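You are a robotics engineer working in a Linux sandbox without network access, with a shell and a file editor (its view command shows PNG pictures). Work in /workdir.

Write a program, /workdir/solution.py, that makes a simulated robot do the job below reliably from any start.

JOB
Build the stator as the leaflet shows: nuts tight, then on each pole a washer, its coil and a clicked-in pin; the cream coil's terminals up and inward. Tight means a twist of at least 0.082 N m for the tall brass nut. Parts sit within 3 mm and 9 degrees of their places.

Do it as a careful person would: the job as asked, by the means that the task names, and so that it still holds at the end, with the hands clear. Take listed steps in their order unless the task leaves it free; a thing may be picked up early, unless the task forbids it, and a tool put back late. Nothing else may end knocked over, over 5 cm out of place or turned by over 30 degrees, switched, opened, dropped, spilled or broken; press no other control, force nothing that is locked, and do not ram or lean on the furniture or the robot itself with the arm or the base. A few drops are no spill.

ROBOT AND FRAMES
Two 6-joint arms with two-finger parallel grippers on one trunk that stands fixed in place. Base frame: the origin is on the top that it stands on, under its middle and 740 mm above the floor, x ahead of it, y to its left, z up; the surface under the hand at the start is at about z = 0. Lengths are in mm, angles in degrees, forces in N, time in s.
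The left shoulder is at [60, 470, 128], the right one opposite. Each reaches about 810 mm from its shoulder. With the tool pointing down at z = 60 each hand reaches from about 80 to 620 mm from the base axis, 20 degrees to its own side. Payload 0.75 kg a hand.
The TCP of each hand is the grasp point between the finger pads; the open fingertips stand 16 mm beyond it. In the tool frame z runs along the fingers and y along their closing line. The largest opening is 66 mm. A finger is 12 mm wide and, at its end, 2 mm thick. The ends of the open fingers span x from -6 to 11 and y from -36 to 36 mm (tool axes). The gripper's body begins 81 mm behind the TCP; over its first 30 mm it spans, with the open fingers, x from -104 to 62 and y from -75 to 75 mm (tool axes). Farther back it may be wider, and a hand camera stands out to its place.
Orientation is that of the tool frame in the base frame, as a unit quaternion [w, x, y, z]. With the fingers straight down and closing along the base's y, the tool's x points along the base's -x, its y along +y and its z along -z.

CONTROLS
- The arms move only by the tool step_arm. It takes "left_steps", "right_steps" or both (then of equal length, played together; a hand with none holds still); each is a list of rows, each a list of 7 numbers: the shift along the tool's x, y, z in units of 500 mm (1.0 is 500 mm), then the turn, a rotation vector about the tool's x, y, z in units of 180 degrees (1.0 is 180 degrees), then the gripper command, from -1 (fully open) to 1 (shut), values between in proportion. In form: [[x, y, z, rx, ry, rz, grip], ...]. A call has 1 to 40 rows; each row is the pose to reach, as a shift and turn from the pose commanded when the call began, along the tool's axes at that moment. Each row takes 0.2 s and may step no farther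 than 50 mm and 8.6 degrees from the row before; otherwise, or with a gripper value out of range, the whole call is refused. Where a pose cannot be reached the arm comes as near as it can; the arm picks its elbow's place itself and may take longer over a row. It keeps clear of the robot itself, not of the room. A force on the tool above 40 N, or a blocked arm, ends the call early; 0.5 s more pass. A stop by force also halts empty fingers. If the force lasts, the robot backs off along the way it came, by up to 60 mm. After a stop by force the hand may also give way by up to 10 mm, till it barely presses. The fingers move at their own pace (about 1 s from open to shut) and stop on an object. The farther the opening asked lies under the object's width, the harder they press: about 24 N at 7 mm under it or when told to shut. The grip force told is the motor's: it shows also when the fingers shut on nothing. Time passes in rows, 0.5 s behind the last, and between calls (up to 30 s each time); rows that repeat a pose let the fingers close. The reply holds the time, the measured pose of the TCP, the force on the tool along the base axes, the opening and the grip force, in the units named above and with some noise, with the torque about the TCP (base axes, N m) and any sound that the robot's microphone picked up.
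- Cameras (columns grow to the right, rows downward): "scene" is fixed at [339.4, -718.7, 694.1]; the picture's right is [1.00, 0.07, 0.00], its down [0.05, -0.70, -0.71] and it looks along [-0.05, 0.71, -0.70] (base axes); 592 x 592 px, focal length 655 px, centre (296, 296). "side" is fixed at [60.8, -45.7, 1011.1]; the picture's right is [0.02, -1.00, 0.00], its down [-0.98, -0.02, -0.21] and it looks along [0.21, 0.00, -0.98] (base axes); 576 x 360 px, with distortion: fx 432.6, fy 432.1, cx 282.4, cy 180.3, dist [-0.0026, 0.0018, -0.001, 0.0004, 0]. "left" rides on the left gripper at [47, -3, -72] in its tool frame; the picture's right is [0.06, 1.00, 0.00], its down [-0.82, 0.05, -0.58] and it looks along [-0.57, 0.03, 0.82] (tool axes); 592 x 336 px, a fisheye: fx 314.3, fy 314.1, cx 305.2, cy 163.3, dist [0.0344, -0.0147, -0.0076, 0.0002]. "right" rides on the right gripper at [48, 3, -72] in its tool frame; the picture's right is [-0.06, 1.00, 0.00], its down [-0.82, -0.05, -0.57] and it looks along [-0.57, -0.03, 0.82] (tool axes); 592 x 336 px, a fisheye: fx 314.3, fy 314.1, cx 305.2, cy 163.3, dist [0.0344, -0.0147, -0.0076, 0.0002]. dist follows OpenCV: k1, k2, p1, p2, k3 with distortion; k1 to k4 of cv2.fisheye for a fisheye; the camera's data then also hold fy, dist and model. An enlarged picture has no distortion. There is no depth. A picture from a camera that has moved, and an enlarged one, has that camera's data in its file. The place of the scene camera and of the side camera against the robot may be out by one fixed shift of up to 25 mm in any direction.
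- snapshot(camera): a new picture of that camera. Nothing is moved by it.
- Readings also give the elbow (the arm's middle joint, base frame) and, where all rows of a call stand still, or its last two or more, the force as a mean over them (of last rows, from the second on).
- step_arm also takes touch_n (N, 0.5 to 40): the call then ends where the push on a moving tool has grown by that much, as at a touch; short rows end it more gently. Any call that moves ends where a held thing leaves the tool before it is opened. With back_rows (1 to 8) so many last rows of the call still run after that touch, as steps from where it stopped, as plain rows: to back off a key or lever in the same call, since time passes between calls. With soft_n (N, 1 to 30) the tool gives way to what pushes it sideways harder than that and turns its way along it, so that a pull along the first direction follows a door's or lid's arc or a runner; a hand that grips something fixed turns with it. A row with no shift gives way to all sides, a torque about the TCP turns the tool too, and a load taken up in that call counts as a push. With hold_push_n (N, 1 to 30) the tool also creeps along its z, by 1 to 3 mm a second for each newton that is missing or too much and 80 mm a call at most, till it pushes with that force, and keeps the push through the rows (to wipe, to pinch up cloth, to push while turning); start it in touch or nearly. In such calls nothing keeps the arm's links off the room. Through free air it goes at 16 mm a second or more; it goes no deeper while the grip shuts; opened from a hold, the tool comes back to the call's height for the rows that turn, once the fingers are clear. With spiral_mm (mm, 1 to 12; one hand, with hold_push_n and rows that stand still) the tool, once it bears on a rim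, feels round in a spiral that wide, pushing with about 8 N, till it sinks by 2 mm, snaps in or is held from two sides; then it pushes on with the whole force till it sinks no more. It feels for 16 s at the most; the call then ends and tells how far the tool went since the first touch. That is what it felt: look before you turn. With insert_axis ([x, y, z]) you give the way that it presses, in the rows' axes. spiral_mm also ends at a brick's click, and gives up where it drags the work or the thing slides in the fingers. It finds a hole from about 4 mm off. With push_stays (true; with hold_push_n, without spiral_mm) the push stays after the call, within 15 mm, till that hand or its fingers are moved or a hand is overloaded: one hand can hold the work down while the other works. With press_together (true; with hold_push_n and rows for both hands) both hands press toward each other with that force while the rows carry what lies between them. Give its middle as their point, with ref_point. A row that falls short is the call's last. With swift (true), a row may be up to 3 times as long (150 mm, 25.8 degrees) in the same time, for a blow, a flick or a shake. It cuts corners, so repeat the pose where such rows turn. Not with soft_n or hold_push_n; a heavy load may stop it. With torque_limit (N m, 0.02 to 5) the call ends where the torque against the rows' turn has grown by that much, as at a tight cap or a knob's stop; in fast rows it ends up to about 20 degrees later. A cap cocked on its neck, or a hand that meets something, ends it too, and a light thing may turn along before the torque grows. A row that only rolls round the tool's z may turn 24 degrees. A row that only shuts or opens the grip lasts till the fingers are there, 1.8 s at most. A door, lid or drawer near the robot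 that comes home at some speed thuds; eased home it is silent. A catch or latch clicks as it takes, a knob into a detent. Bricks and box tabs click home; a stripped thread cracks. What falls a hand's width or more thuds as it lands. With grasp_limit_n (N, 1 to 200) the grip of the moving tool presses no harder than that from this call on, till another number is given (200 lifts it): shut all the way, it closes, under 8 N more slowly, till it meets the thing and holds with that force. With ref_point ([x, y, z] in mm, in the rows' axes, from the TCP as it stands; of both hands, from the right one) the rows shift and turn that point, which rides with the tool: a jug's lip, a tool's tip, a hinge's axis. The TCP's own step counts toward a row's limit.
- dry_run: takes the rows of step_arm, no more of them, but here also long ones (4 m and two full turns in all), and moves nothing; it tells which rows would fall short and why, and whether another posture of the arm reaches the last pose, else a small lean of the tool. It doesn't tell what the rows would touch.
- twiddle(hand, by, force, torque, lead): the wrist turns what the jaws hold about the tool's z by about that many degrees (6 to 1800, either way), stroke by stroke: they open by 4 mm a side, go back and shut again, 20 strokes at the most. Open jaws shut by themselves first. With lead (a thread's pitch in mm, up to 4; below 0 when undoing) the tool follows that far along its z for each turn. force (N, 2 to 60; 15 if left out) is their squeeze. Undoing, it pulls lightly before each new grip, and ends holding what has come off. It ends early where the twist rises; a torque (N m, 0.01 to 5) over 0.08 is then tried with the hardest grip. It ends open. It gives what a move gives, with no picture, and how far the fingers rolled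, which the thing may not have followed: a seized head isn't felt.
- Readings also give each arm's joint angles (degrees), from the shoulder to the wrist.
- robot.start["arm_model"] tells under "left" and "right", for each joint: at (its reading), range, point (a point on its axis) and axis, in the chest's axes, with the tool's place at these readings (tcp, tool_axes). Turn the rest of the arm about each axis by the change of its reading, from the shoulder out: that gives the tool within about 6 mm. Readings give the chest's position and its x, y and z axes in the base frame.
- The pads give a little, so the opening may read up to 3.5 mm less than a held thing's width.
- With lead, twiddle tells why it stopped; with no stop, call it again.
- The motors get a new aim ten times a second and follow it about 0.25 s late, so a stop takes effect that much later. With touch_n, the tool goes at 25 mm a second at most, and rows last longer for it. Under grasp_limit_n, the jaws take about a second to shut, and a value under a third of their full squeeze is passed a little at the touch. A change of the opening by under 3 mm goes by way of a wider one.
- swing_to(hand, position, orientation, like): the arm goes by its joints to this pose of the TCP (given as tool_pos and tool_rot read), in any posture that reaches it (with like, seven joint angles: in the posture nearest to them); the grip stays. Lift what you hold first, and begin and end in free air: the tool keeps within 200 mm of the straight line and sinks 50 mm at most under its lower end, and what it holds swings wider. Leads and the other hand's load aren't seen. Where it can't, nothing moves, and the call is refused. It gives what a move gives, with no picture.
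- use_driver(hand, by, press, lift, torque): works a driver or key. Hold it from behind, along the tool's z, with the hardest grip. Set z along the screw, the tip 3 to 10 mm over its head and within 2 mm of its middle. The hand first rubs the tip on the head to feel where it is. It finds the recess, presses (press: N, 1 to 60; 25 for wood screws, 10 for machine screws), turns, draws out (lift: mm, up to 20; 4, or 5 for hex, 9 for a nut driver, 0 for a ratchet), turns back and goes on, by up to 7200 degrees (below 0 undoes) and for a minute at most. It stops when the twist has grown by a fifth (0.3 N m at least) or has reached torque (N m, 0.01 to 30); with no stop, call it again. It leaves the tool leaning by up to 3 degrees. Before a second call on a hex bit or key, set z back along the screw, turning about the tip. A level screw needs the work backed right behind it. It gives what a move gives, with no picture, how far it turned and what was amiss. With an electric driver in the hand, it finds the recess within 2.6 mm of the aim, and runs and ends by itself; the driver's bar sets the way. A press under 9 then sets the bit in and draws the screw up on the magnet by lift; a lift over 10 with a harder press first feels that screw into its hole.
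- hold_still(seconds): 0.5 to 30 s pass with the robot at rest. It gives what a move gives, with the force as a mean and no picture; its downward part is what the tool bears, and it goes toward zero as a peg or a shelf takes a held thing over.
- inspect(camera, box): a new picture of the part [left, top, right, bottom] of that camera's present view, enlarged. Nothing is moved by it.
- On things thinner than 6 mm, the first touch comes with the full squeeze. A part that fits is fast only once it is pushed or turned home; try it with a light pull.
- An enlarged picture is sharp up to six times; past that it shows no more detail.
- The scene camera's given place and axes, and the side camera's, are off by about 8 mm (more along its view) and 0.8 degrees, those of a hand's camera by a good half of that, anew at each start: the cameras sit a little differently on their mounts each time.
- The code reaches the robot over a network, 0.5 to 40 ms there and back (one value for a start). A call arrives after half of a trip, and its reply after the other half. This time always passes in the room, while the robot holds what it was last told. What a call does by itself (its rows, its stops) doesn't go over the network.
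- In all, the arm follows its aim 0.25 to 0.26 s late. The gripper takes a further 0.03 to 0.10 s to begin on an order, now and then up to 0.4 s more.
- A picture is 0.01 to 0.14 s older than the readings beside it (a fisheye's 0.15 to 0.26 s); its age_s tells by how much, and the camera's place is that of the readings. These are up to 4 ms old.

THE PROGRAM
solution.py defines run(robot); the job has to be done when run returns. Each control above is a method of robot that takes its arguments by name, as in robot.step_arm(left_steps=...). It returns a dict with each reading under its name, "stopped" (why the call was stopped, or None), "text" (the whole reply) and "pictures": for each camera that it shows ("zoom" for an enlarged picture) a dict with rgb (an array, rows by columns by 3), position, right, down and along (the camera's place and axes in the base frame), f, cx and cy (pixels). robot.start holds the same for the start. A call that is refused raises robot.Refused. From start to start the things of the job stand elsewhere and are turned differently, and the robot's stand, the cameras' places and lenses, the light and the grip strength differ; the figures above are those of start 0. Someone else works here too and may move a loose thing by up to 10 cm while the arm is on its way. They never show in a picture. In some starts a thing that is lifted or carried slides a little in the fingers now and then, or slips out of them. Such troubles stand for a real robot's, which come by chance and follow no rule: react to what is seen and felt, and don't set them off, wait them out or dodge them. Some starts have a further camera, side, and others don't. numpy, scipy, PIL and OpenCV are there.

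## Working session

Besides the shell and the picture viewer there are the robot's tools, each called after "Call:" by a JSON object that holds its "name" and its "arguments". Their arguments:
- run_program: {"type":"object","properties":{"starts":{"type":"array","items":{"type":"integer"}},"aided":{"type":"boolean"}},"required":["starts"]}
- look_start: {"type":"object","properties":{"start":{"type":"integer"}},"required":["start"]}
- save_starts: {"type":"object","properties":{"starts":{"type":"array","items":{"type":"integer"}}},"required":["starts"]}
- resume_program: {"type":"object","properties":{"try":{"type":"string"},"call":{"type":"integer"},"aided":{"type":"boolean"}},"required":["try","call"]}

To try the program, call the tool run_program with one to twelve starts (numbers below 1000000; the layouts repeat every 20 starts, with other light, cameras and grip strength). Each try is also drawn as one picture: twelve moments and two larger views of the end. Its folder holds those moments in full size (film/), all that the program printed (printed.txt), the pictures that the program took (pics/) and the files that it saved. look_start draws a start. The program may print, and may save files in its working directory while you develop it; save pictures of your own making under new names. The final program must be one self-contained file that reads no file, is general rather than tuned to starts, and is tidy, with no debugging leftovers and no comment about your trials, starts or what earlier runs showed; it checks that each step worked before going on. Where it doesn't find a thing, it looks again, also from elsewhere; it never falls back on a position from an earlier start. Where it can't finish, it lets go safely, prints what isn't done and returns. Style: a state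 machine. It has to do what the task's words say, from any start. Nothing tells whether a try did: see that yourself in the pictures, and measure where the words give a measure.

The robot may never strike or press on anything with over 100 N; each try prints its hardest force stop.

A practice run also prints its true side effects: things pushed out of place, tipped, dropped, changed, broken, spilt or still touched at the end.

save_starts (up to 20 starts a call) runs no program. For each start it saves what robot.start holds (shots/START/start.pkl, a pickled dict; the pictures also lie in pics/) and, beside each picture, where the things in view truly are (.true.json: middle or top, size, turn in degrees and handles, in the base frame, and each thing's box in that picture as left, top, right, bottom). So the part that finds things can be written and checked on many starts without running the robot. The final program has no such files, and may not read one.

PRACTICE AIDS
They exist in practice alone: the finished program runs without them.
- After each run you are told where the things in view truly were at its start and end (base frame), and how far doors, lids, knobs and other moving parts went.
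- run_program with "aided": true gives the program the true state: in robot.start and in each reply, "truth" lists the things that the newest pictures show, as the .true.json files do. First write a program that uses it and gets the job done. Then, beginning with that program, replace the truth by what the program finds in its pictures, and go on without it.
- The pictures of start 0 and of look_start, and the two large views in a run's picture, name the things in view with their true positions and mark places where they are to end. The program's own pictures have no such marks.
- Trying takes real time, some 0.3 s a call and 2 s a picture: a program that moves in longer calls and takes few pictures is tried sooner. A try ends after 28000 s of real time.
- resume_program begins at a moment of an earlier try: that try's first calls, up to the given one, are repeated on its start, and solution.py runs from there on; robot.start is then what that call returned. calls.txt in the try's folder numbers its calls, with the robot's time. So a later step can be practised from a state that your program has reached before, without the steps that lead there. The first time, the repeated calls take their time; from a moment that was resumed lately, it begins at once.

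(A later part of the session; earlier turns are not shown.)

```bash
cd /workdir; cat src/m_job.py
```

```text
# ---------------------------------------------------------------------------------------------
# The job, as a state machine. Each state is a method that returns the next state.
# ---------------------------------------------------------------------------------------------

SIGHTINGS, MOST_TRIES, MOST_TROUBLES = 5, 14, 25
NUT_PITCH, NUT_TIGHT, WRIST_FRICTION = 0.8, 0.082, 0.03  # mm a turn; N m; N m that a reading has in excess
TWIST_PROOFS = [(1.25, 1), (1.0, 3), (0.85, 7)]  # a share of NUT_TIGHT, and in how many grasps it must be felt
ENTRY_OFFSETS = [(0, 0), (0, 0), (0, -0.7), (0, 0.7), (0.8, 0), (-0.8, 0)]  # mm across the way in, try by try


class State(enum.Enum):
    CALIBRATE = "calibrate"
    SURVEY = "survey"
    PLAN = "plan"
    SEARCH = "search"
    FETCH = "fetch"
    SET_DOWN = "set_down"
    CARRY = "bring"
    ENTER = "enter"
    PUSH = "push"
    SCREW = "screw"
    TIGHTEN = "tighten"
    RELEASE = "release"
    CHECK = "check"
    RECOVER = "recover"
    FINISH = "finish"


class Job:
    def __init__(self, robot):
        self.arms = [Arm(robot, side) for side in ("right", "left")]
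        self.bench, self.steps = Bench(self.arms), leaflet_steps()
        self.arm, self.task, self.troubles, self.reason = None, None, 0, ""
        self.missing, self.put_off = None, set()

    # Moves and looks that several states use.

    def go(self, q):
        """Takes the working arm, with what it holds, to these readings."""
        held = self.task.held if self.task else None
        part, load = (None, None) if held is None else (self.task.part, carry(held, self.task.part.kind.corners))
        travel(self.arm, q, self.bench.blocks(part), self.bench.clutter, load)

    def go_above(self, tool):
        self.go(self.arm.solve(shift(z=HOVER) @ tool)[0])

    def move(self, tool, pace=8.0):
        self.arm.line(tool, pace)
        self.arm.confirm()

    def rise(self, height=HOVER):
        self.move(shift(z=height) @ self.arm.pose())

    def park(self):
        self.go(self.arm.solve(shift(280, self.arm.links.shoulder[1], 270) @ turn(y=180))[0])

    def call_up(self, arm):
        """Only one arm works at a time; the other waits over its own shoulder's side."""
        if self.arm not in (None, arm):
            self.park()
        self.arm, arm.opening = arm, OPEN

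    def overlook(self, point, distance, unlike=(), slant=0.0, aside=29.0, any_arm=False):
        """Points the camera at a place, at about this slant and from another direction than those given."""
        if any_arm:
            self.call_up(min(self.arms, key=lambda arm: norm(arm.links.shoulder - point) - 120 * (arm is self.arm)))
        q, rays = viewpoints(self.arm, point, distance, self.bench.blocks(), aside)
        if not len(q):
            return None
        slants = np.maximum(np.arccos(rays[:, 2]) / RAD, 15)
        cost = np.abs(slants - slant) / 6 + effort(self.arm, q) + sum(lack(norm(rays - ray), 0.55, 0.15) for ray in unlike)
        self.go(q[cost.argmin()])
        return rays[cost.argmin()]

    def wide_view(self):
        arm = self.arm
        return arm.look(carry(arm.pose() @ arm.mount, 400 * arm.lens.rays(arm.lens.centre + lattice((-145, 145), (-165, 125)))))

    def spots(self):
        """Places whose pictures cover the bench, in the order of a round trip of each arm."""
        return [np.array([x, self.bench.fixture[1, 3] + y, 0.0])
                for y, way in ((290, 1), (80, -1), (-340, 1), (-130, -1)) for x in (120, 310, 500)[::way]]

    def seat_in(self, view, seat, others=()):
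        """A seat's pose by the core or fixture in this picture, which is free of the arm's own errors.
        Where the picture shows too little of them, a wider one from the same place helps."""
        bench = self.bench
        shape, pose = (FIXTURE, bench.fixture) if seat.kind in (CORE, PICKUP) else (CORE.shape, bench.core.pose)
        point, place = bench.seat_pose(seat)[:3, 3], inv(pose) @ bench.seat_pose(seat)
        blockers = [pair for pair in bench.blockers(point, self.task.part, 120) if pair[0] is not shape] + list(others)

        def fit_in(picture, guess, doubt):
            return locate(picture, shape, [guess], resting(guess, point, doubt, (0.4, 0.4, 0.8)), 0, blockers)

        close = fit_in(view, pose, 1.0)
        if close.quality < SURE + 0.15 or close.count < 80:
            picture = self.arm.look(point[None], 60)
            wide = max((fit_in(picture, pose, doubt) for doubt in (1.0, 2.5)), key=lambda fit: fit.quality)
            pose = wide.pose if wide.quality > SURE and wide.count > 80 else pose
            close = fit_in(view, pose, 0.4)
        return (close.pose if close.quality > SURE and close.count > 25 else pose) @ place

    def find_load(self, view):
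        """Measures how the part lies in the fingers; tells whether it was seen there.
        To count as slid or swung, it must suit the picture clearly better that way."""
        task, tool, shape = self.task, self.arm.pose(), self.task.part.kind.shape
        pose, about = tool @ task.held, inv(task.held) @ shift(*PAD)
        blockers = self.bench.blockers(pose[:3, 3], task.part)
        near, far = spread((1, 0.5, 1), (1.5, 4, 1.5), about), spread((2, 0.6, 2), (3, 7, 3), about)
        down = -tool[2, :3] * [1, 0, 1]
        slid = [tool @ shift(*down * depth) @ task.held for depth in (0, 3, 6, 9, 12)]
        swung = [tool @ shift(*PAD) @ turn(y=angle) @ shift(x, 0, z) @ shift(*-PAD) @ task.held
                 for angle, x, z in lattice(range(-60, 61, 15), (-4, 0, 4), (-1, 4))]
        fit = nearest = locate(view, shape, [pose], near, 0, blockers, boldness=0.05)
        for guesses, cov, reach, least in (([pose], near, 0, SURE), (slid, far, 0, SURE + 0.1), (swung, far, 2, SURE + 0.1)):
            other = locate(view, shape, guesses, cov, reach, blockers, tries=6)
            other.quality *= min(1.2 * other.count / max(nearest.count, 1), 1)
            fit = other if other.quality > max(fit.quality + 0.05, least) else fit
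            if fit.quality > SURE + 0.15:
                break
        if fit.quality > SURE:
            task.held = inv(tool) @ fit.pose
            self.arm.balance = task.held[:3, 3]
        return fit.quality > SURE

    def load_view(self, *points):
        task = self.task
        return self.arm.look(np.vstack([carry(self.arm.pose() @ task.held, task.part.kind.corners), *points]), 16)

    def holding(self):
        return self.task is not None and self.task.held is not None and self.arm.width > 0.25 * self.task.hold.width

    def gripping(self):
        """Whether the jaws stand at the width of the chosen hold."""
        return -2.8 < self.arm.width - self.task.hold.width < 2

    def depth(self):
        """How far the held part is from home."""
        task = self.task
        way = task.part.kind.way
        return (carry(inv(task.target) @ self.arm.pose() @ task.held, way.tip) - way.tip) @ way.out

    def on_way(self):
        """Whether the held part is in line with its seat, and not beside it."""
        task, way = self.task, self.task.part.kind.way
        return norm(carry(self.arm.pose() @ task.held, way.tip) - carry(way.at(task.target, self.depth()), way.tip)) < 4.5

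    def started(self):
        """Whether the held part is far enough on its way to stay there."""
        way = self.task.part.kind.way
        return self.task.target is not None and self.depth() < way.entry - way.engaged and self.on_way()

    def tool_at(self, depth):
        return self.task.part.kind.way.at(self.task.target, depth) @ inv(self.task.held)

    def shortage(self, kind):
        """How many parts of a kind are needed and not known."""
        return (sum(seat.kind is kind for step in self.steps for seat in step)
                - sum(part.kind is kind for part in self.bench.parts))

    def lose(self, part, fell_by=None):
        """Forgets a part that is not where it was thought to be; it may have fallen on the way to a point."""
        self.bench.parts.remove(part)
        if part.seat:
            part.seat.part, part.seat.done = None, False
        ends = np.array([part.pose[:3, 3] if fell_by is None else fell_by, part.pose[:3, 3]])
        self.task, self.missing = None, (part.kind, np.linspace(*ends, int(norm(ends[1] - ends[0]) / 130 + 1.5)))
        return State.SEARCH

    def accept(self, seat, yaw=0.0):
        """Takes a seat as done. The core has some play on its studs, so its own yaw is kept."""
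        seat.done, seat.part.pose = True, self.bench.seat_pose(seat) @ turn(z=yaw)
        if seat.kind is CORE:
            self.bench.core = seat.part
        for arm in self.arms:
            arm.tried.clear()

    def give_up(self, reason):
        self.reason = reason
        return State.FINISH

    # The states.

    def calibrate(self):
        """Each hand camera sees the fixture from several sides; that finds it and tells the joints' errors."""
        calibration = Calibration(self.arms)
        self.call_up(self.arms[1])
        for arm in self.arms:
            self.call_up(arm)
            tried, seen = [], 0
            while seen < SIGHTINGS:
                if len(tried) == 3 * SIGHTINGS:
                    return self.give_up("the fixture was not found")
                if not calibration.sightings:
                    calibration.guess(320 - 90 * (len(tried) // 5), (-40, -190, 110, -300, 220)[len(tried) % 5])
                point = calibration.fixture()[:3, 3] + 30 * UP
                q, rays = viewpoints(arm, point, 220 if seen else 280 if calibration.sightings else 340, self.bench.blocks(), 19)
                cost = lack(rays[:, 2], 0.72, 0.01) + 8 * effort(arm, q) * bool(seen)
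                if tried:
                    cost -= np.min([norm((q - other)[:, 3:] * [1.5, 1.5, 0.6]) for other in tried], 0) * (1 if seen else 0.2)
                if not seen:
                    cost += 100 * arm.pose(q)[:, 2, 2] + np.abs(q[:, 5] + 90) / 3
                tried.append(q[cost.argmin()] if len(q) else arm.q)
                self.go(tried[-1])
                seen += calibration.sight(arm, arm.look(point[None], 100 if seen else 170))
        self.bench.fixture = calibration.fixture()
        return State.SURVEY

    def survey(self):
        """Covers the bench with pictures, fills their gaps, and finds the parts in them."""
        bench, views = self.bench, []
        for k, spot in enumerate(self.spots()):
            self.call_up(self.arms[k < 6])
            if self.overlook(spot, 350) is not None:
                views.append(self.wide_view())
        bench.find_leaflet(views)
        for _ in range(4):
            spot = bench.blind_spot(views)
            if spot is not None and self.overlook(spot, 300, any_arm=True) is not None:
                views.append(self.wide_view())
        bench.find_racks(views)
        for kind in KINDS:
            bench.discover(kind, views, self.shortage(kind))
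        bench.clutter = 36.0
        return State.PLAN

    def plan(self):
        """Picks the next grasp within the first step of the leaflet that is not done."""
        self.task = None
        seats = next(filter(None, ([seat for seat in step if not seat.done] for step in self.steps)), None)
        if seats is None:
            return State.FINISH
        kind = seats[0].kind
        for other in KINDS:
            if self.shortage(other) and (other is kind or other not in self.put_off):
                self.missing = other, [self.bench.hints.get(other, self.bench.fixture[:3, 3])]
                return State.SEARCH
        planner, started = Planner(self.bench, kind), [seat for seat in seats if seat.part]
        parts = [part for part in self.bench.parts if part.kind is kind and part.seat is None]
        if started:
            self.task = planner.finish(started[0])
            if kind is WASHER and (self.task is None or started[0].tries > 4):  # its coil will push it the rest of the way
                self.accept(started[0])
                return State.PLAN
            if self.task is None:
                return self.give_up(f"no grip reaches the {kind.name} on its seat")
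        else:
            self.task, part = planner.bring(parts, seats)
            if self.task is None:
                seats[0].tries += 3
                if seats[0].tries > MOST_TRIES:
                    return self.give_up(f"no grip reaches the {kind.name}")
                return self.lose(part)
        self.task.seat.tries += 1
        if self.task.seat.tries > MOST_TRIES:
            return self.give_up(f"the {kind.name} did not go home")
        return State.FETCH

    def search(self):
        """Looks for a missing part: round its last places from several sides, then over the whole bench,
        and closely at anything that might be it. A part that is not found is sought again when it is needed."""
        (kind, places), bench = self.missing, self.bench
        hints = [place * [1, 1, 0] for place in places]
        spots = sorted(self.spots(), key=lambda spot: norm(spot - hints[0]))
        queue = [(place, distance, slant) for distance, slant in ((300, 0), (240, 30), (240, 30)) for place in hints]
        queue += [(spot, 330, slant) for slant in (0, 30) for spot in spots]
        seen = {}
        while queue:
            spot, distance, slant = queue.pop(0)
            rays = seen.setdefault(tuple(spot), [])
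            ray = self.overlook(spot, distance, rays, slant, any_arm=True)
            if ray is not None:
                rays.append(ray)
                if bench.discover(kind, [self.wide_view()], 1):
                    return State.PLAN
                hint = bench.hints.get(kind, hints[0]) * [1, 1, 0]
                if norm(hints - hint).min() > 30 and len(hints) < 10:
                    hints.append(hint)
                    queue.insert(0, (hint, 200, 30))
        if kind in self.put_off:
            return self.give_up(f"a {kind.name} was not found")
        self.put_off.add(kind)
        return State.PLAN

    def fetch(self):
        """Looks at the part from just above, grips it, and lifts it unless it is on its seat."""
        task = self.task
        part, kind, arm = task.part, task.part.kind, task.arm
        self.call_up(arm)
        self.go_above(part.pose @ task.grip)
        if part.seat:
            if not self.find_on_seat(arm.look(carry(part.pose, kind.corners), 22)):
                return State.CHECK
            if task.seat.done:
                return State.PLAN
        else:
            pose = self.bench.examine(arm.look(carry(part.pose, kind.corners), 20), part)
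            if pose is None:
                self.bench.false_finds.append((kind, carry(part.pose, kind.middle)))
                return self.lose(part)
            moved, part.pose = gap(part.pose, pose), pose
            cost = loose_cost(arm, pose, task.grip[None], np.array([task.hold.width]), self.bench.blocks(part), least=-0.5)
            if norm(moved[:3]) > 14 or norm(moved[3:]) > 35 or cost[0] == np.inf:
                return State.PLAN
        goal, width = part.pose @ task.grip, np.array([task.hold.width])
        blocks = self.bench.blocks(part)
        rooms = {margin: finger_room(goal[None], width, margin, blocks)[0] for margin in (PICK_MARGIN, 7, 4)}
        arm.fingers(task.hold.width + max(rooms, key=lambda margin: min(rooms[margin], 1.5) + margin / 5))
        if norm(gap(shift(z=HOVER) @ goal, arm.pose())) > 5:
            self.move(shift(z=HOVER - 8) @ goal)
        if arm.opening < task.hold.width + 6 or kind is PIN and not part.seat:
            self.move(shift(z=12) @ goal)
            arm.settle(shift(z=12) @ goal, PAD, (1.3, 1.3, 2, 2, 2, 2))
        self.move(goal)
        slack = np.array((0.45, 0.45, 0.8, 1, 1, 2) if part.seat and kind is NUT else (0.8, 0.7, 0.8, 1.5, 1.5, 1.5))
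        arm.settle(goal, PAD, slack, goal[:3, :3])
        arm.confirm()
        arm.tried.append(arm.q)
        if norm(carry(arm.pose(), PAD) - carry(goal, PAD)) > 3:
            raise Stuck(f"the fingers did not get round the {kind.name}")
        if task.hold.scrapes and not part.seat:
            arm.inch(shift(z=-1.5) @ goal, PAD, (2, 2, 0.4, 3, 3, 3), force=-2 * UP, rows=2)
        else:
            arm.relax()
            arm.settle(goal, PAD, 1.7 * slack, goal[:3, :3], rounds=5)
        off = gap(goal, arm.pose()) * [1, 0, 1, 0, 1, 0]
        arm.fingers(0)
        if not self.gripping():
            arm.fingers(task.hold.width + PICK_MARGIN)
            self.rise()
            return State.PLAN
        task.held = inv(task.grip @ nudge(off))
        if part.seat:
            return {"screw": State.SCREW, "tighten": State.TIGHTEN}.get(task.hold.use, State.PUSH)
        arm.weight, arm.balance = kind.weight, task.held[:3, 3]
        self.move(shift(z=HOVER) @ goal, 6)
        if kind.weight and self.holding():
            taken = task.held
            if not self.find_load(self.load_view()) or norm(gap(taken, task.held)[3:]) > 8:
                self.move(shift(z=1) @ goal, 6)
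                self.let_go()
                return State.PLAN
        return State.CARRY if task.spot is None else State.SET_DOWN

    def set_down(self):
        """Leaves the part on the table, to take it again with another grip or the other arm."""
        task, arm = self.task, self.arm
        self.go_above(task.spot @ inv(task.held))
        self.find_load(self.load_view())
        self.move(shift(z=4) @ task.spot @ inv(task.held))
        arm.settle(shift(z=2) @ task.spot @ inv(task.held), PAD, (3, 3, 1, 2, 2, 2))
        arm.inch(shift(z=-1) @ task.spot @ inv(task.held), PAD, (3, 3, 0.5, 2, 2, 2), rows=2)
        task.part.pose, task.part.set_downs = task.spot, task.part.set_downs + 1
        self.let_go()
        return State.PLAN

    def bring(self):
        """Brings the part above its seat and makes sure that, as it lies in the fingers, it can go in."""
        task, kind, planner = self.task, self.task.part.kind, Planner(self.bench, self.task.part.kind)
        seats = [seat for step in self.steps for seat in step if seat.kind is kind and seat.part is None]
        sound = task.misses < 2 * len(ENTRY_OFFSETS)
        for _ in range(2):
            sound = sound and planner.reseat(task, seats)
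            task.target = self.bench.seat_pose(task.seat)
            if sound and norm(gap(self.arm.pose(), shift(z=HOVER) @ self.tool_at(kind.way.entry + STAND_OFF))) > 15:
                self.go_above(self.tool_at(kind.way.entry + STAND_OFF))
                sound = self.find_load(self.load_view()) or self.gripping()
            if not self.holding():
                raise Stuck(f"the {kind.name} slipped out")
        if sound:
            return State.ENTER
        self.arm.tried.append(self.arm.q)
        task.spot = planner.put_aside(task)
        return State.SET_DOWN if task.spot is not None else self.give_up(f"the {kind.name} cannot be put anywhere")

    def enter(self):
        """Lines the part up by a picture of both it and its seat, and starts it on."""
        task, arm, kind = self.task, self.arm, self.task.part.kind
        way, before = kind.way, task.held
        self.move(self.tool_at(way.entry + STAND_OFF))
        view = self.load_view(carry(task.target, kind.corners))
        self.find_load(view)
        if np.abs(gap(before, task.held)).max() > 4:
            self.rise()
            task.misses += 1
            return State.CARRY
        across, up = ENTRY_OFFSETS[task.misses % len(ENTRY_OFFSETS)]
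        offset = across * np.array([0, 1, 0]) + up * np.cross(way.out, [0, 1, 0])
        task.target = self.seat_in(view, task.seat, [(kind.shape, arm.pose() @ task.held)]) @ shift(*offset)
        tip, axes = carry(task.held, way.tip), task.target[:3, :3]
        arm.settle(self.tool_at(way.entry + 2.5), tip, way.aim, axes)
        arm.confirm()
        arm.inch(self.tool_at(way.entry - 5), tip, np.maximum(way.aim, (0, 0, 0, 3, 3, 1)), axes, rows=3)
        if self.depth() > way.entry - 2.3 and way.feels:
            arm.feel(-axes @ way.out)
        if self.on_way() and (self.depth() < way.entry - 2.3 or not way.feels):
            self.slide_on(way.entry - way.engaged - 3)
        if self.started():
            return State.PUSH
        self.move(shift(*(axes @ way.out) * (way.entry + STAND_OFF - self.depth())) @ arm.pose(), 4)
        self.rise()
        task.misses += 1
        return State.CARRY

    def slide_on(self, goal):
        """Moves the part along its way in short stretches, as long as it follows."""
        while self.depth() > goal + 1.5:
            before = self.depth()
            aim = max(goal, before - 10)
            self.move(self.tool_at(aim), 4)
            if aim == goal or self.depth() > before - 4:
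                break

    def push(self):
        """Takes a started part home, or as near as the fingers allow; a pin is pressed till it clicks."""
        task, arm, part = self.task, self.arm, self.task.part
        way = part.kind.way
        self.slide_on(task.stop + 0.5 if task.stop > 2 else way.entry - 6 if part.kind is NUT else -1.5)
        if task.stop <= 2 and (self.depth() < 5 or part.kind is PIN):
            axes = task.target[:3, :3]
            for force in np.linspace(0, way.push, int(np.ceil(way.push / 4)) + 1)[1:]:
                if part.kind is PIN and arm.clicks > task.clicks and (self.depth() < 0.3 or force > 12):
                    break
                arm.inch(self.tool_at(self.depth() - 1.5), carry(task.held, way.tip), (0.6, 0.6, 0.6, 3, 3, 3), axes,
                         force=-force * axes @ way.out, rows=2)
            part.fast |= part.kind is PIN and arm.clicks > task.clicks
        return State.RELEASE

    def screw(self):
        """Runs the nut down in strokes of five flats, until it bears."""
        task, arm = self.task, self.arm
        sign, axis, height, turned = arm.links.sign, task.target[:2, 3], arm.pose()[2, 3], 0.0
        for _ in range(12):
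            before = arm.q[5]
            task.part.snug = not arm.roll(145 - sign * arm.order[5], torque_limit=0.06)
            turned += sign * (arm.q[5] - before)
            if task.part.snug or not self.gripping():
                break
            arm.fingers(19)
            arm.roll(-300)
            goal = arm.pose()
            goal[:3, 3] = *(axis - 12 * goal[:2, 2]), height - min(turned / 360 * NUT_PITCH, 5)
            arm.inch(goal, np.array([0, 0, 12.0]), (1, 1, 1, 2, 2, 9))
            arm.fingers(0)
            arm.confirm()
        return State.RELEASE

    def tighten(self):
        """Turns on in small steps till the twist is well over its mark, or the nut pries the jaws open."""
        arm, nut = self.arm, self.task.part
        width, readings, twist = arm.width, [0.0], 0.0
        while twist < 1.5 * NUT_TIGHT and abs(arm.width - width) < 0.6 and len(readings) < 14 and arm.roll(2.5, 2):
            readings.append(arm.twist() - WRIST_FRICTION)
            twist = max(twist, np.mean(readings[-2:]))
        arm.roll(-5, 2)
        nut.twists.append(twist)
        nut.snug = twist > 0.5 * NUT_TIGHT
        nut.fast = any(sum(other > share * NUT_TIGHT for other in nut.twists) >= times for share, times in TWIST_PROOFS)
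        return State.RELEASE

    def let_go(self):
        arm = self.arm
        arm.weight = 0.0
        arm.relax()
        arm.fingers(self.task.hold.width + RELEASE_MARGIN)
        self.task.held = None
        self.rise()

    def release(self):
        task = self.task
        task.part.pose = task.part.kind.way.at(self.bench.seat_pose(task.seat), max(self.depth(), 0))
        task.part.seat, task.seat.part = task.seat, task.part
        self.let_go()
        self.arm.fingers(OPEN)
        return State.CHECK

    def find_on_seat(self, view):
        """Finds the task's part somewhere along its way in; tells whether it is there."""
        task, bench = self.task, self.bench
        part, kind, way = task.part, task.part.kind, task.part.kind.way
        seat = self.seat_in(view, task.seat, [(kind.shape, part.pose)])
        hang = shift(z=-0.9 * way.out[0])
        guesses = [way.at(seat, depth) @ hang @ turn(z=yaw) for depth in np.arange(0, way.entry, 2)
                   for yaw in {NUT: (0, 15, 30, 45), WASHER: (0, -14, 14)}.get(kind, [0])]
        cov = spread(0.6 + way.out, (2, 7, 4) if kind is WASHER else (3, 3, 6 if kind is NUT else 2))
        fit = locate(view, kind.shape, guesses, cov, 1.0, bench.blockers(seat[:3, 3], part), tries=6)
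        off = inv(seat) @ fit.pose
        depth = off[:3, 3] @ way.out
        if fit.quality <= SURE or norm(off[:3, 3] - depth * way.out) > 3.5:
            return False
        task.target, part.pose = seat, kind.nearest_twin(fit.pose, part.pose)
        tilt = np.arccos(min(way.out @ off[:3, :3] @ way.out, 1)) / RAD
        part.snug &= depth < way.home
        part.fast |= kind is PIN and depth < 0.8 and task.seat.tries > 3
        if part.fast and depth < way.home and tilt < 6.5:
            self.accept(task.seat, heading(off[:, 0]) if kind is CORE else 0.0)
        self.dbg=(depth,tilt,*gap(seat,fit.pose))
        return True

    def check(self):
        """Sees where the part has come to rest, from other sides too if need be."""
        task, bench = self.task, self.bench
        part, seat = task.part, bench.seat_pose(task.seat)
        rays = [unit((self.arm.pose() @ self.arm.mount)[:3, 3] - seat[:3, 3])]
        while not self.find_on_seat(self.arm.look(np.vstack([carry(pose, part.kind.corners) for pose in (seat, part.pose)]), 22)):
            ray = self.overlook(seat[:3, 3], 170, rays, aside=22) if len(rays) < 3 else None
            if ray is None:
                return self.lose(part)
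            rays.append(ray)
        return State.PLAN

    def recover(self):
        """After a move that was stopped or refused: goes on with the part if it is still held."""
        task, arm = self.task, self.arm
        arm.tried += [arm.q] * 2
        if self.bench.fixture is None or not self.bench.parts:
            self.rise()
            return State.CALIBRATE if self.bench.fixture is None else State.SURVEY
        if self.holding():
            if self.started():
                return State.RELEASE
            self.rise(20)
            task.misses += 1
            return State.CARRY if task.spot is None else State.SET_DOWN
        place, dropped = carry(arm.pose(), PAD), task is not None and task.held is not None
        arm.weight = 0.0
        if dropped:
            task.held = None
        if place[2] < 90:
            arm.fingers(max(arm.opening, task.hold.width + RELEASE_MARGIN) if task else arm.opening)
            self.rise()
        if dropped and task.part.seat:
            return State.CHECK
        return self.lose(task.part, place) if dropped else State.PLAN

    def finish(self):
        """Lets go of anything still held, takes the hand away and tells what is left undone."""
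        if self.holding():
            self.task.spot = Planner(self.bench, self.task.part.kind).put_aside(self.task)
            self.set_down() if self.task.spot is not None else self.let_go()
        self.task, self.arm.opening = None, OPEN
        self.park()

    def report(self):
        left = [seat.kind.name for step in self.steps for seat in step if not seat.done]
        print(f"Not done: {', '.join(left)} ({self.reason})." if left else "The stator is built.")


def run(robot):
    job, state = Job(robot), State.CALIBRATE
    while state is not State.FINISH:
        try:
            state = getattr(job, state.value)()
        except (Stuck, robot.Refused) as trouble:
            job.troubles += 1
            job.arm.lose_step()
            state = State.RECOVER if job.troubles < MOST_TROUBLES else job.give_up(str(trouble))
    try:
        job.finish()
    except (Stuck, robot.Refused) as trouble:
        print(f"The hand could not be taken away: {trouble}.")
    job.report()
```

```bash
cd /workdir; cat src/a_geom.py src/b_shape.py src/d_link.py src/e_parts.py
```

```text
import copy
import enum
import itertools

import cv2
import numpy as np
from scipy.optimize import linear_sum_assignment
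from scipy.spatial.transform import Rotation

cv2.setNumThreads(1)

# ---------------------------------------------------------------------------------------------
# Frames: 4 x 4 matrices in mm. Small moves are 6-vectors: shift in mm, then turn in degrees.
# ---------------------------------------------------------------------------------------------

RAD = np.pi / 180
EYE = np.eye(4)
UP = np.array([0.0, 0.0, 1.0])


def frame(rot=None, pos=(0, 0, 0)):
    out = np.eye(4)
    if rot is not None:
        out[:3, :3] = rot
    out[:3, 3] = pos
    return out


def shift(x=0.0, y=0.0, z=0.0):
    return frame(None, (x, y, z))


def turn(x=0.0, y=0.0, z=0.0):
    return frame(cv2.Rodrigues(np.array([x, y, z], float) * RAD)[0])


def nudge(d):
    return shift(*d[:3]) @ turn(*d[3:])


def inv(pose):
    return frame(pose[:3, :3].T, -pose[:3, :3].T @ pose[:3, 3])


def gap(a, b):
    """The small move d, in a's axes, with a @ nudge(d) == b."""
    d = inv(a) @ b
    return np.r_[d[:3, 3], Rotation.from_matrix(d[:3, :3]).as_rotvec() / RAD]


def carry(pose, points):
    return np.asarray(points, float) @ pose[:3, :3].T + pose[:3, 3]


def norm(v):
    return np.linalg.norm(v, axis=-1)


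def unit(v):
    return v / np.maximum(norm(v), 1e-9)[..., None]


def heading(v):
    return np.arctan2(v[1], v[0]) / RAD


def wrap(angle, period=360.0):
    return (angle + period / 2) % period - period / 2


def spread(shifts, turns, about=EYE):
    """Covariance of a small move whose independent parts are given in the frame `about`."""
    rot, pos = about[:3, :3], about[:3, 3]
    m = np.zeros((6, 6))
    m[:3, :3] = m[3:, 3:] = rot
    m[:3, 3:] = np.cross(pos, rot.T).T * RAD
    m = m * np.r_[np.broadcast_to(shifts, 3), np.broadcast_to(turns, 3)]
    return m @ m.T


# ---------------------------------------------------------------------------------------------
# Shapes: stacks of outlines, kept as sampled edges (to fit) and as solids (to hide and avoid).
# ---------------------------------------------------------------------------------------------

def circle(radius, x=0.0, y=0.0, n=32):
    a = np.arange(n) * 2 * np.pi / n
    return np.c_[x + radius * np.cos(a), y + radius * np.sin(a)]


def oblong(hx, hy, radius=0.0, n=5):
    corners = np.array([[1, 1], [-1, 1], [-1, -1], [1, -1]])
    if not radius:
        return corners * np.array([hx, hy], float)
    a = (np.arange(4)[:, None] + np.linspace(0, 1, n + 1)) * np.pi / 2
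    arcs = radius * np.stack([np.cos(a), np.sin(a)], -1)
    return ((corners * [hx - radius, hy - radius])[:, None] + arcs).reshape(-1, 2)


def spun(outline, angle):
    return outline @ turn(z=angle)[:2, :2].T


class Solid:
    """An extruded outline with holes; it tells how deep points lie in it."""

    def __init__(self, outline, holes, low, high, pose):
        self.back, self.low, self.high = inv(pose), low, high
        self.cell = max(0.15, np.ptp(outline, axis=0).max() / 400)
        self.corner = outline.min(0) - 1
        self.far = outline.max(0) + 1
        mask = np.zeros(np.ceil((self.far - self.corner) / self.cell + 1).astype(int)[::-1], np.uint8)
        for loop, value in [(outline, 1)] + [(hole, 0) for hole in holes]:
            points = np.round((loop - self.corner) / self.cell * 16).astype(np.int32)
            cv2.fillPoly(mask, [points], value, shift=4)
        self.depth = cv2.distanceTransform(mask, cv2.DIST_L2, 3) * self.cell

    def hides(self, eye, points, margin=0.4):
        eye, points = carry(self.back, eye), carry(self.back, points)
        ray = eye - points
        ray[np.abs(ray) < 1e-9] = 1e-9
        a = (np.r_[self.corner, self.low + margin / 2] - points) / ray
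        b = (np.r_[self.far, self.high - margin / 2] - points) / ray
        enter, leave = np.maximum(np.minimum(a, b).max(1), 0), np.minimum(np.maximum(a, b).min(1), 1)
        hit = np.flatnonzero(enter < leave)
        along = enter[hit, None] + (leave - enter)[hit, None] * np.linspace(0, 1, 20)
        cells = ((points[hit, None, :2] + along[..., None] * ray[hit, None, :2] - self.corner) / self.cell + 0.5)
        cells = cells.astype(int)
        hidden = np.zeros(len(points), bool)
        hidden[hit] = self.depth[cells[..., 1], cells[..., 0]].max(1, initial=0) > margin + self.cell
        return hidden


class Shape:
    """Edge samples: place, tangent, the two faces' normals, crease or not, and dark side if any."""

    def __init__(self, spacing):
        self.spacing, self.solids = spacing, []
        self.samples = np.zeros((0, 14))

    def edge(self, a, b, left, right, crease, tone=0):
        """Straight edges from a to b; tone 1 means that the left, seen from outside, is darker."""
        a, b, left, right = (np.atleast_2d(np.asarray(v, float)) for v in (a, b, left, right))
        flags = np.c_[np.broadcast_to(crease, len(a)), np.broadcast_to(tone, len(a))]
        reach = np.cumsum(norm(b - a)) / self.spacing
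        count = np.diff(np.r_[0, np.floor(reach + 0.537)]).astype(int)
        which = np.repeat(np.arange(len(a)), count)
        part = (np.arange(len(which)) - np.repeat(np.cumsum(count) - count, count) + 0.5) / count[which]
        rows = np.c_[a, unit(b - a), left, right, flags][which]
        rows[:, :3] += (b - a)[which] * part[:, None]
        self.samples = np.vstack([self.samples, rows])

    def loft(self, outline, levels, pose=EYE, creases=None, hole=False, tone=0, sides=True):
        """Walls through levels of (z, inset). creases: per level 1 sharp, 0 rounded, None unused."""
        outline = outline[::-1] if hole else outline
        step = unit(np.roll(outline, -1, 0) - outline)
        out = np.c_[step[:, 1], -step[:, 0]]
        before = np.roll(out, 1, 0)
        bend = (out * before).sum(1)
        mitre = (out + before) / (1 + bend)[:, None]
        rings = [carry(pose, np.c_[outline - inset * mitre, np.full(len(outline), z)]) for z, inset in levels]
        along = np.c_[step, np.zeros(len(step))] @ pose[:3, :3].T
        cap = np.tile(pose[:3, 2], (len(outline), 1))
        faces = [-cap] + [unit(np.cross(along, b - a)) for a, b in zip(rings, rings[1:])] + [cap]
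        for k, ring in enumerate(rings):
            crease = 1 if creases is None else creases[k]
            if crease is not None:
                mine = tone if k == len(rings) - 1 else tone * (k == 0) * -1
                self.edge(ring, np.roll(ring, -1, 0), faces[k + 1], faces[k], crease, -mine if hole else mine)
            if sides and k and norm(ring[0] - rings[k - 1][0]) > 2.07 * self.spacing:
                self.edge(rings[k - 1], ring, np.roll(faces[k], 1, 0), faces[k], bend < np.cos(40 * RAD))

    def mark(self, outline, z, tone, pose=EYE):
        """A flat outline on a face that looks along z; tone 1 if it is darker inside, -1 if lighter."""
        ring = carry(pose, np.c_[outline, np.full(len(outline), z)])
        cap = np.tile(pose[:3, 2], (len(ring), 1))
        self.edge(ring, np.roll(ring, -1, 0), cap, cap, 1, tone)

    def solid(self, outline, low, high, pose=EYE, holes=()):
        self.solids.append(Solid(outline, holes, low, high, pose))

    def add(self, other, pose=EYE):
        rows = other.samples.copy()
        rows[:, :3] = carry(pose, rows[:, :3])
        for k in (3, 6, 9):
            rows[:, k:k + 3] = rows[:, k:k + 3] @ pose[:3, :3].T
        self.samples = np.vstack([self.samples, rows])
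        for solid in other.solids:
            solid = copy.copy(solid)
            solid.back = solid.back @ inv(pose)
            self.solids.append(solid)
        return self

    def hides(self, eye, points, margin=0.4):
        hidden = np.zeros(len(points), bool)
        for solid in self.solids:
            hidden |= solid.hides(eye, points, margin)
        return hidden

    def seen_from(self, eye):
        rows = self.samples
        ray = unit(eye - rows[:, :3])
        left, right = (ray * rows[:, 6:9]).sum(1), (ray * rows[:, 9:12]).sum(1)
        outline = (left > 0) != (right > 0)
        rows = rows[outline | ((rows[:, 12] > 0) & (left > 0))]
        return rows[~self.hides(eye, rows[:, :3])]


# ---------------------------------------------------------------------------------------------
# An arm's links. Joint values are 6-vectors in degrees; all functions also take stacks of them.
# ---------------------------------------------------------------------------------------------

JOINTS = [0, 1, 3, 4, 5, 6]


def hinge(axis, angles):
    c, s = np.cos(angles * RAD), np.sin(angles * RAD)
    i, j = (axis + 1) % 3, (axis + 2) % 3
    out = np.zeros(np.shape(angles) + (3, 3))
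    out[..., axis, axis] = 1
    out[..., i, i], out[..., i, j], out[..., j, i], out[..., j, j] = c, -s, s, c
    return out


class Links:
    """Waist, shoulder, elbow and a wrist whose three axes meet; the left arm mirrors the right."""

    def __init__(self, start, side):
        model = start["arm_model"][side]
        points = np.array(model["point"])[JOINTS]
        upper = points[2] - points[1]
        self.sign = np.sign(model["axis"][0][2])
        self.limits = np.array(model["range"])[JOINTS]
        self.shoulder = points[1] + start["chest position"]
        self.upper, self.fore, self.hand = norm(upper), norm(points[4] - points[2]), norm(model["tcp"] - points[4])
        self.crook = wrap(np.arctan2(upper @ np.cross(model["axis"][1], UP), upper[2]) / RAD - model["at"][1])

    def chain(self, q):
        """The joints' axes and places, and the tool's pose."""
        q = np.moveaxis(np.asarray(q, float), -1, 0)
        waist = hinge(2, self.sign * q[0])
        fore = waist @ hinge(1, q[1] + q[2])
        bent = fore @ hinge(2, self.sign * q[3]) @ hinge(1, q[4])
        elbow = self.shoulder + self.upper * (waist @ hinge(1, q[1] + self.crook))[..., 2]
        wrist = elbow + self.fore * fore[..., 2]
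        pose = np.zeros(q.shape[1:] + (4, 4))
        pose[..., :3, :3] = bent @ hinge(2, self.sign * q[5])
        pose[..., :3, 3] = wrist + self.hand * bent[..., 2]
        pose[..., 3, 3] = 1
        axes = [self.sign * waist[..., 2], waist[..., 1], waist[..., 1],
                self.sign * fore[..., 2], bent[..., 1], self.sign * bent[..., 2]]
        places = [self.shoulder + 0 * elbow] * 2 + [elbow] + [wrist] * 3
        return np.stack(axes, -2), np.stack(places, -2), pose

    def tool(self, q):
        return self.chain(q)[2]

    def jacobian(self, q):
        """The tool's shift and turn, along the base's axes, for a degree of each joint."""
        axes, places, pose = self.chain(q)
        return np.vstack([np.cross(axes, pose[:3, 3] - places).T * RAD, axes.T])

    def solve(self, pose):
        """Joint values for a pose, elbow up, and by how many mm it lies within the arm's stretch."""
        reach = pose[..., :3, 3] - self.hand * pose[..., :3, 2] - self.shoulder
        waist, span = np.arctan2(reach[..., 1], reach[..., 0]) / RAD, norm(reach)
        bend = np.arccos(np.clip((span ** 2 - self.upper ** 2 - self.fore ** 2) / (2 * self.upper * self.fore), -1, 1))
        lift = np.arctan2(norm(reach[..., :2]), reach[..., 2])
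        lift = (lift - np.arctan2(self.fore * np.sin(bend), self.upper + self.fore * np.cos(bend))) / RAD
        rest = hinge(1, -lift - bend / RAD) @ hinge(2, -waist) @ pose[..., :3, :3]
        q = [self.sign * waist, lift - self.crook, bend / RAD + self.crook,
             self.sign * np.arctan2(rest[..., 1, 2], rest[..., 0, 2]) / RAD,
             np.arccos(np.clip(rest[..., 2, 2], -1, 1)) / RAD,
             self.sign * np.arctan2(rest[..., 2, 1], -rest[..., 2, 0]) / RAD]
        return np.stack(q, -1), self.upper + self.fore - span

    def slack(self, q):
        """Degrees from the nearest joint limit."""
        return np.minimum(q - self.limits[:, 0], self.limits[:, 1] - q).min(-1)

    def read(self, reply, side):
        """The joint readings, sharpened by the tool's pose, which is told more finely."""
        q = np.array(reply[side + "_joint angles"])[JOINTS]
        rot = Rotation.from_quat(np.roll(reply[side + "_tool_rot"], -1))
        pose = self.tool(q)
        miss = np.r_[reply[side + "_tool_pos"] - pose[:3, 3],
                     (rot * Rotation.from_matrix(pose[:3, :3].T)).as_rotvec() / RAD]
        weight = np.repeat([10.0, 20.0], 3)
        slope = self.jacobian(q) * weight[:, None]
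        return q + np.linalg.solve(slope.T @ slope + np.eye(6) / 0.03 ** 2, slope.T @ (miss * weight))


# ---------------------------------------------------------------------------------------------
# The kit. The fixture's frame lies on the table under the hub, with the SOURCE mark towards -x.
# ---------------------------------------------------------------------------------------------

BASE_Z, PLATE_Z, BOSS_Z, CORE_Z, HUB_Z, STUD_Z, DOWEL_Z = 5.8, 25.2, 41.2, 54.0, 54.6, 62.7, 33.2
POLE_Z = CORE_Z - 6
POLE_ROOT, POLE_TIP, PIN_RADIUS, STUD_RADIUS, DOWEL_RADIUS = 28.0, 62.0, 55.44, 21.5, 62.2
POLES, STUDS = (180, 108, -108, 36, -36), (72, -72)
WASHER_T, COIL_T, PIN_HEAD, PIN_SHANK = 1.6, 19.0, 10.65, 11.35
SIDEWAYS = turn(x=90) @ turn(y=90)


def fixture_shape():
    shape = Shape(1.5)
    shape.loft(circle(72.3, n=120), [(PLATE_Z - 3.45, 0), (PLATE_Z, 0)], creases=[0, 1])
    for angle in (72, 144, -72, -144):
        shape.mark(spun(oblong(2.84, 8.28, 2.83, 6) + [63.13, 0], angle), PLATE_Z, 1)
    shape.loft(circle(25.93, n=64), [(PLATE_Z, 0), (BOSS_Z, 0)], creases=[None, 1])
    shape.loft(circle(12.63, n=48), [(BOSS_Z, 0), (HUB_Z - 1.9, 0), (HUB_Z, 1.58)], creases=[None, 0, 1])
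    shape.mark(circle(8.93, n=48), HUB_Z, 0)
    for sign in (1, -1):
        stud, dowel = turn(z=sign * STUDS[0]) @ shift(STUD_RADIUS), shift(DOWEL_RADIUS, 14 * sign)
        shape.loft(circle(2.5, n=24), [(BOSS_Z, 0), (STUD_Z - 1, 0), (STUD_Z, 1)], stud, creases=[None, 0, 1])
        shape.loft(circle(2, n=24), [(PLATE_Z, 0), (DOWEL_Z - 1, 0), (DOWEL_Z, 1)], dowel, creases=[1, 0, 1])
        shape.solid(circle(2.5), BOSS_Z, STUD_Z, stud)
        shape.solid(circle(2), PLATE_Z, DOWEL_Z, dowel)
    shape.loft(oblong(60.1, 82), [(0, 0), (BASE_Z - 1, 0), (BASE_Z, 1)], creases=[0, 0, 0], sides=False)
    shape.solid(circle(72.3, n=120), PLATE_Z - 3.45, PLATE_Z)
    shape.solid(circle(25.9), PLATE_Z, BOSS_Z)
    shape.solid(circle(12.6), BOSS_Z, HUB_Z - 1)
    shape.solid(oblong(60.1, 82), 0, BASE_Z)
    return shape


def core_shape():
    """The white dot lies towards -x."""
    shape = Shape(1.2)
    pole = np.array([[POLE_ROOT, -9.55], [POLE_TIP - 1.6, -9.55], [POLE_TIP, -7.95], [POLE_TIP, 7.95],
                     [POLE_TIP - 1.6, 9.55], [POLE_ROOT, 9.55], [POLE_ROOT, POLE_ROOT * np.tan(36 * RAD)]])
    outline = np.vstack([spun(pole, 180 + 72 * k) for k in range(5)])
    shape.loft(outline, [(-6, 0), (6, 0)])
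    shape.loft(circle(12.86, n=48), [(-6, 0), (6, 0)], hole=True)
    shape.spacing = 0.5
    for angle in POLES:
        shape.mark(spun(circle(2.1, PIN_RADIUS, n=24), angle), 6, 1)
    for angle in STUDS:
        shape.mark(spun(circle(2.77, STUD_RADIUS, n=24), angle), 6, 1)
    shape.mark(circle(3.45, -STUD_RADIUS, n=24), 6, -1)
    shape.solid(outline, -6, 6, holes=[circle(12.86)])
    return shape


def nut_shape():
    """Two of its flats look along x."""
    shape = Shape(0.5)
    outline = spun(circle(6 / np.cos(30 * RAD), n=6), 30)
    shape.loft(outline, [(-6, 0), (6, 0)])
    shape.spacing = 0.25
    for face in (EYE, turn(x=180)):
        shape.mark(circle(2.8), 6, 1, face)
    shape.solid(outline, -6, 6)
    return shape


def washer_shape():
    """Its opening looks along x, as a coil's does."""
    shape = Shape(0.8)
    outline, bore, half = oblong(17.55, 13.45, 4.24, 6), oblong(10.54, 6.9), WASHER_T / 2
    shape.loft(outline, [(-half, 0.5), (-0.3, 0), (0.3, 0), (half, 0.5)], SIDEWAYS, creases=[0] * 4, sides=False)
    shape.loft(bore, [(-half, 0), (half, 0)], SIDEWAYS, creases=[0, 0], hole=True, sides=False)
    shape.solid(outline, -half, half, SIDEWAYS, [bore])
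    return shape


def coil_shape(flange, winding, bulge, terminals):
    """Terminals sit on a tab that stands up from the flange at -x."""
    shape = Shape(0.8)
    half, inner, bore = COIL_T / 2, COIL_T / 2 - 1.35, oblong(10.45, 6.92)
    for tab, side in ((False, SIDEWAYS), (terminals, turn(z=180) @ SIDEWAYS)):
        outline = oblong(*flange, 5.75, 6)
        if tab:
            outline = np.insert(outline, 7, [[11.6, 14.45], [8, 21.55], [-8, 21.55], [-11.6, 14.45]], axis=0)
        shape.loft(outline, [(inner, 0.4), (inner + 0.4, 0), (half - 0.4, 0), (half, 0.4)], side,
                   creases=[0] * 4, sides=False)
        shape.mark(bore, half, 0, side)
        shape.solid(outline, inner, half, side, [bore])
    levels = [(inner * x, bulge * abs(x) ** 2.5) for x in (-1, -0.8, -0.45, 0, 0.45, 0.8, 1)]
    shape.loft(oblong(*winding, 7.5, 6), levels, SIDEWAYS, creases=[1, 0, 0, 0, 0, 0, 1])
    shape.solid(oblong(*np.subtract(winding, 0.3 * bulge), 7.5, 6), -inner, inner, SIDEWAYS, [bore])
    return shape


def pin_shape():
    """Its origin is where head and shank meet."""
    shape = Shape(0.4)
    shape.loft(circle(6, n=48), [(0, 0), (PIN_HEAD - 1, 0), (PIN_HEAD, 1)])
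    shape.loft(circle(2.1), [(-PIN_SHANK, 0.87), (1.35 - PIN_SHANK, 0), (0, 0)], creases=[0, 0, None])
    shape.solid(circle(6), 0, PIN_HEAD - 0.7)
    shape.solid(circle(2.1), 1 - PIN_SHANK, 0)
    return shape


def pickup_shape():
    """Its origin is under its foot, which is long in y."""
    shape = Shape(0.7)
    foot, body = oblong(6.55, 19, 4.1, 2), oblong(6.45, 8.95, 1.5, 3)
    shape.loft(foot, [(0, 0), (3, 0)], sides=False)
    for sign in (1, -1):
        shape.mark(circle(2.3, 0, 14 * sign), 3, 1)
    shape.loft(body, [(3, 0), (25.7, 0), (26.6, 0.38), (27, 1.27)], creases=[1, 0, 0, 0])
    for side in (EYE, turn(z=180)):
        shape.mark(circle(2.86, 0, 19.7), 6.65, -1, side @ SIDEWAYS)
    shape.solid(foot, 0, 3)
    shape.solid(body, 3, 26.6)
    return shape


FIXTURE = fixture_shape()
```

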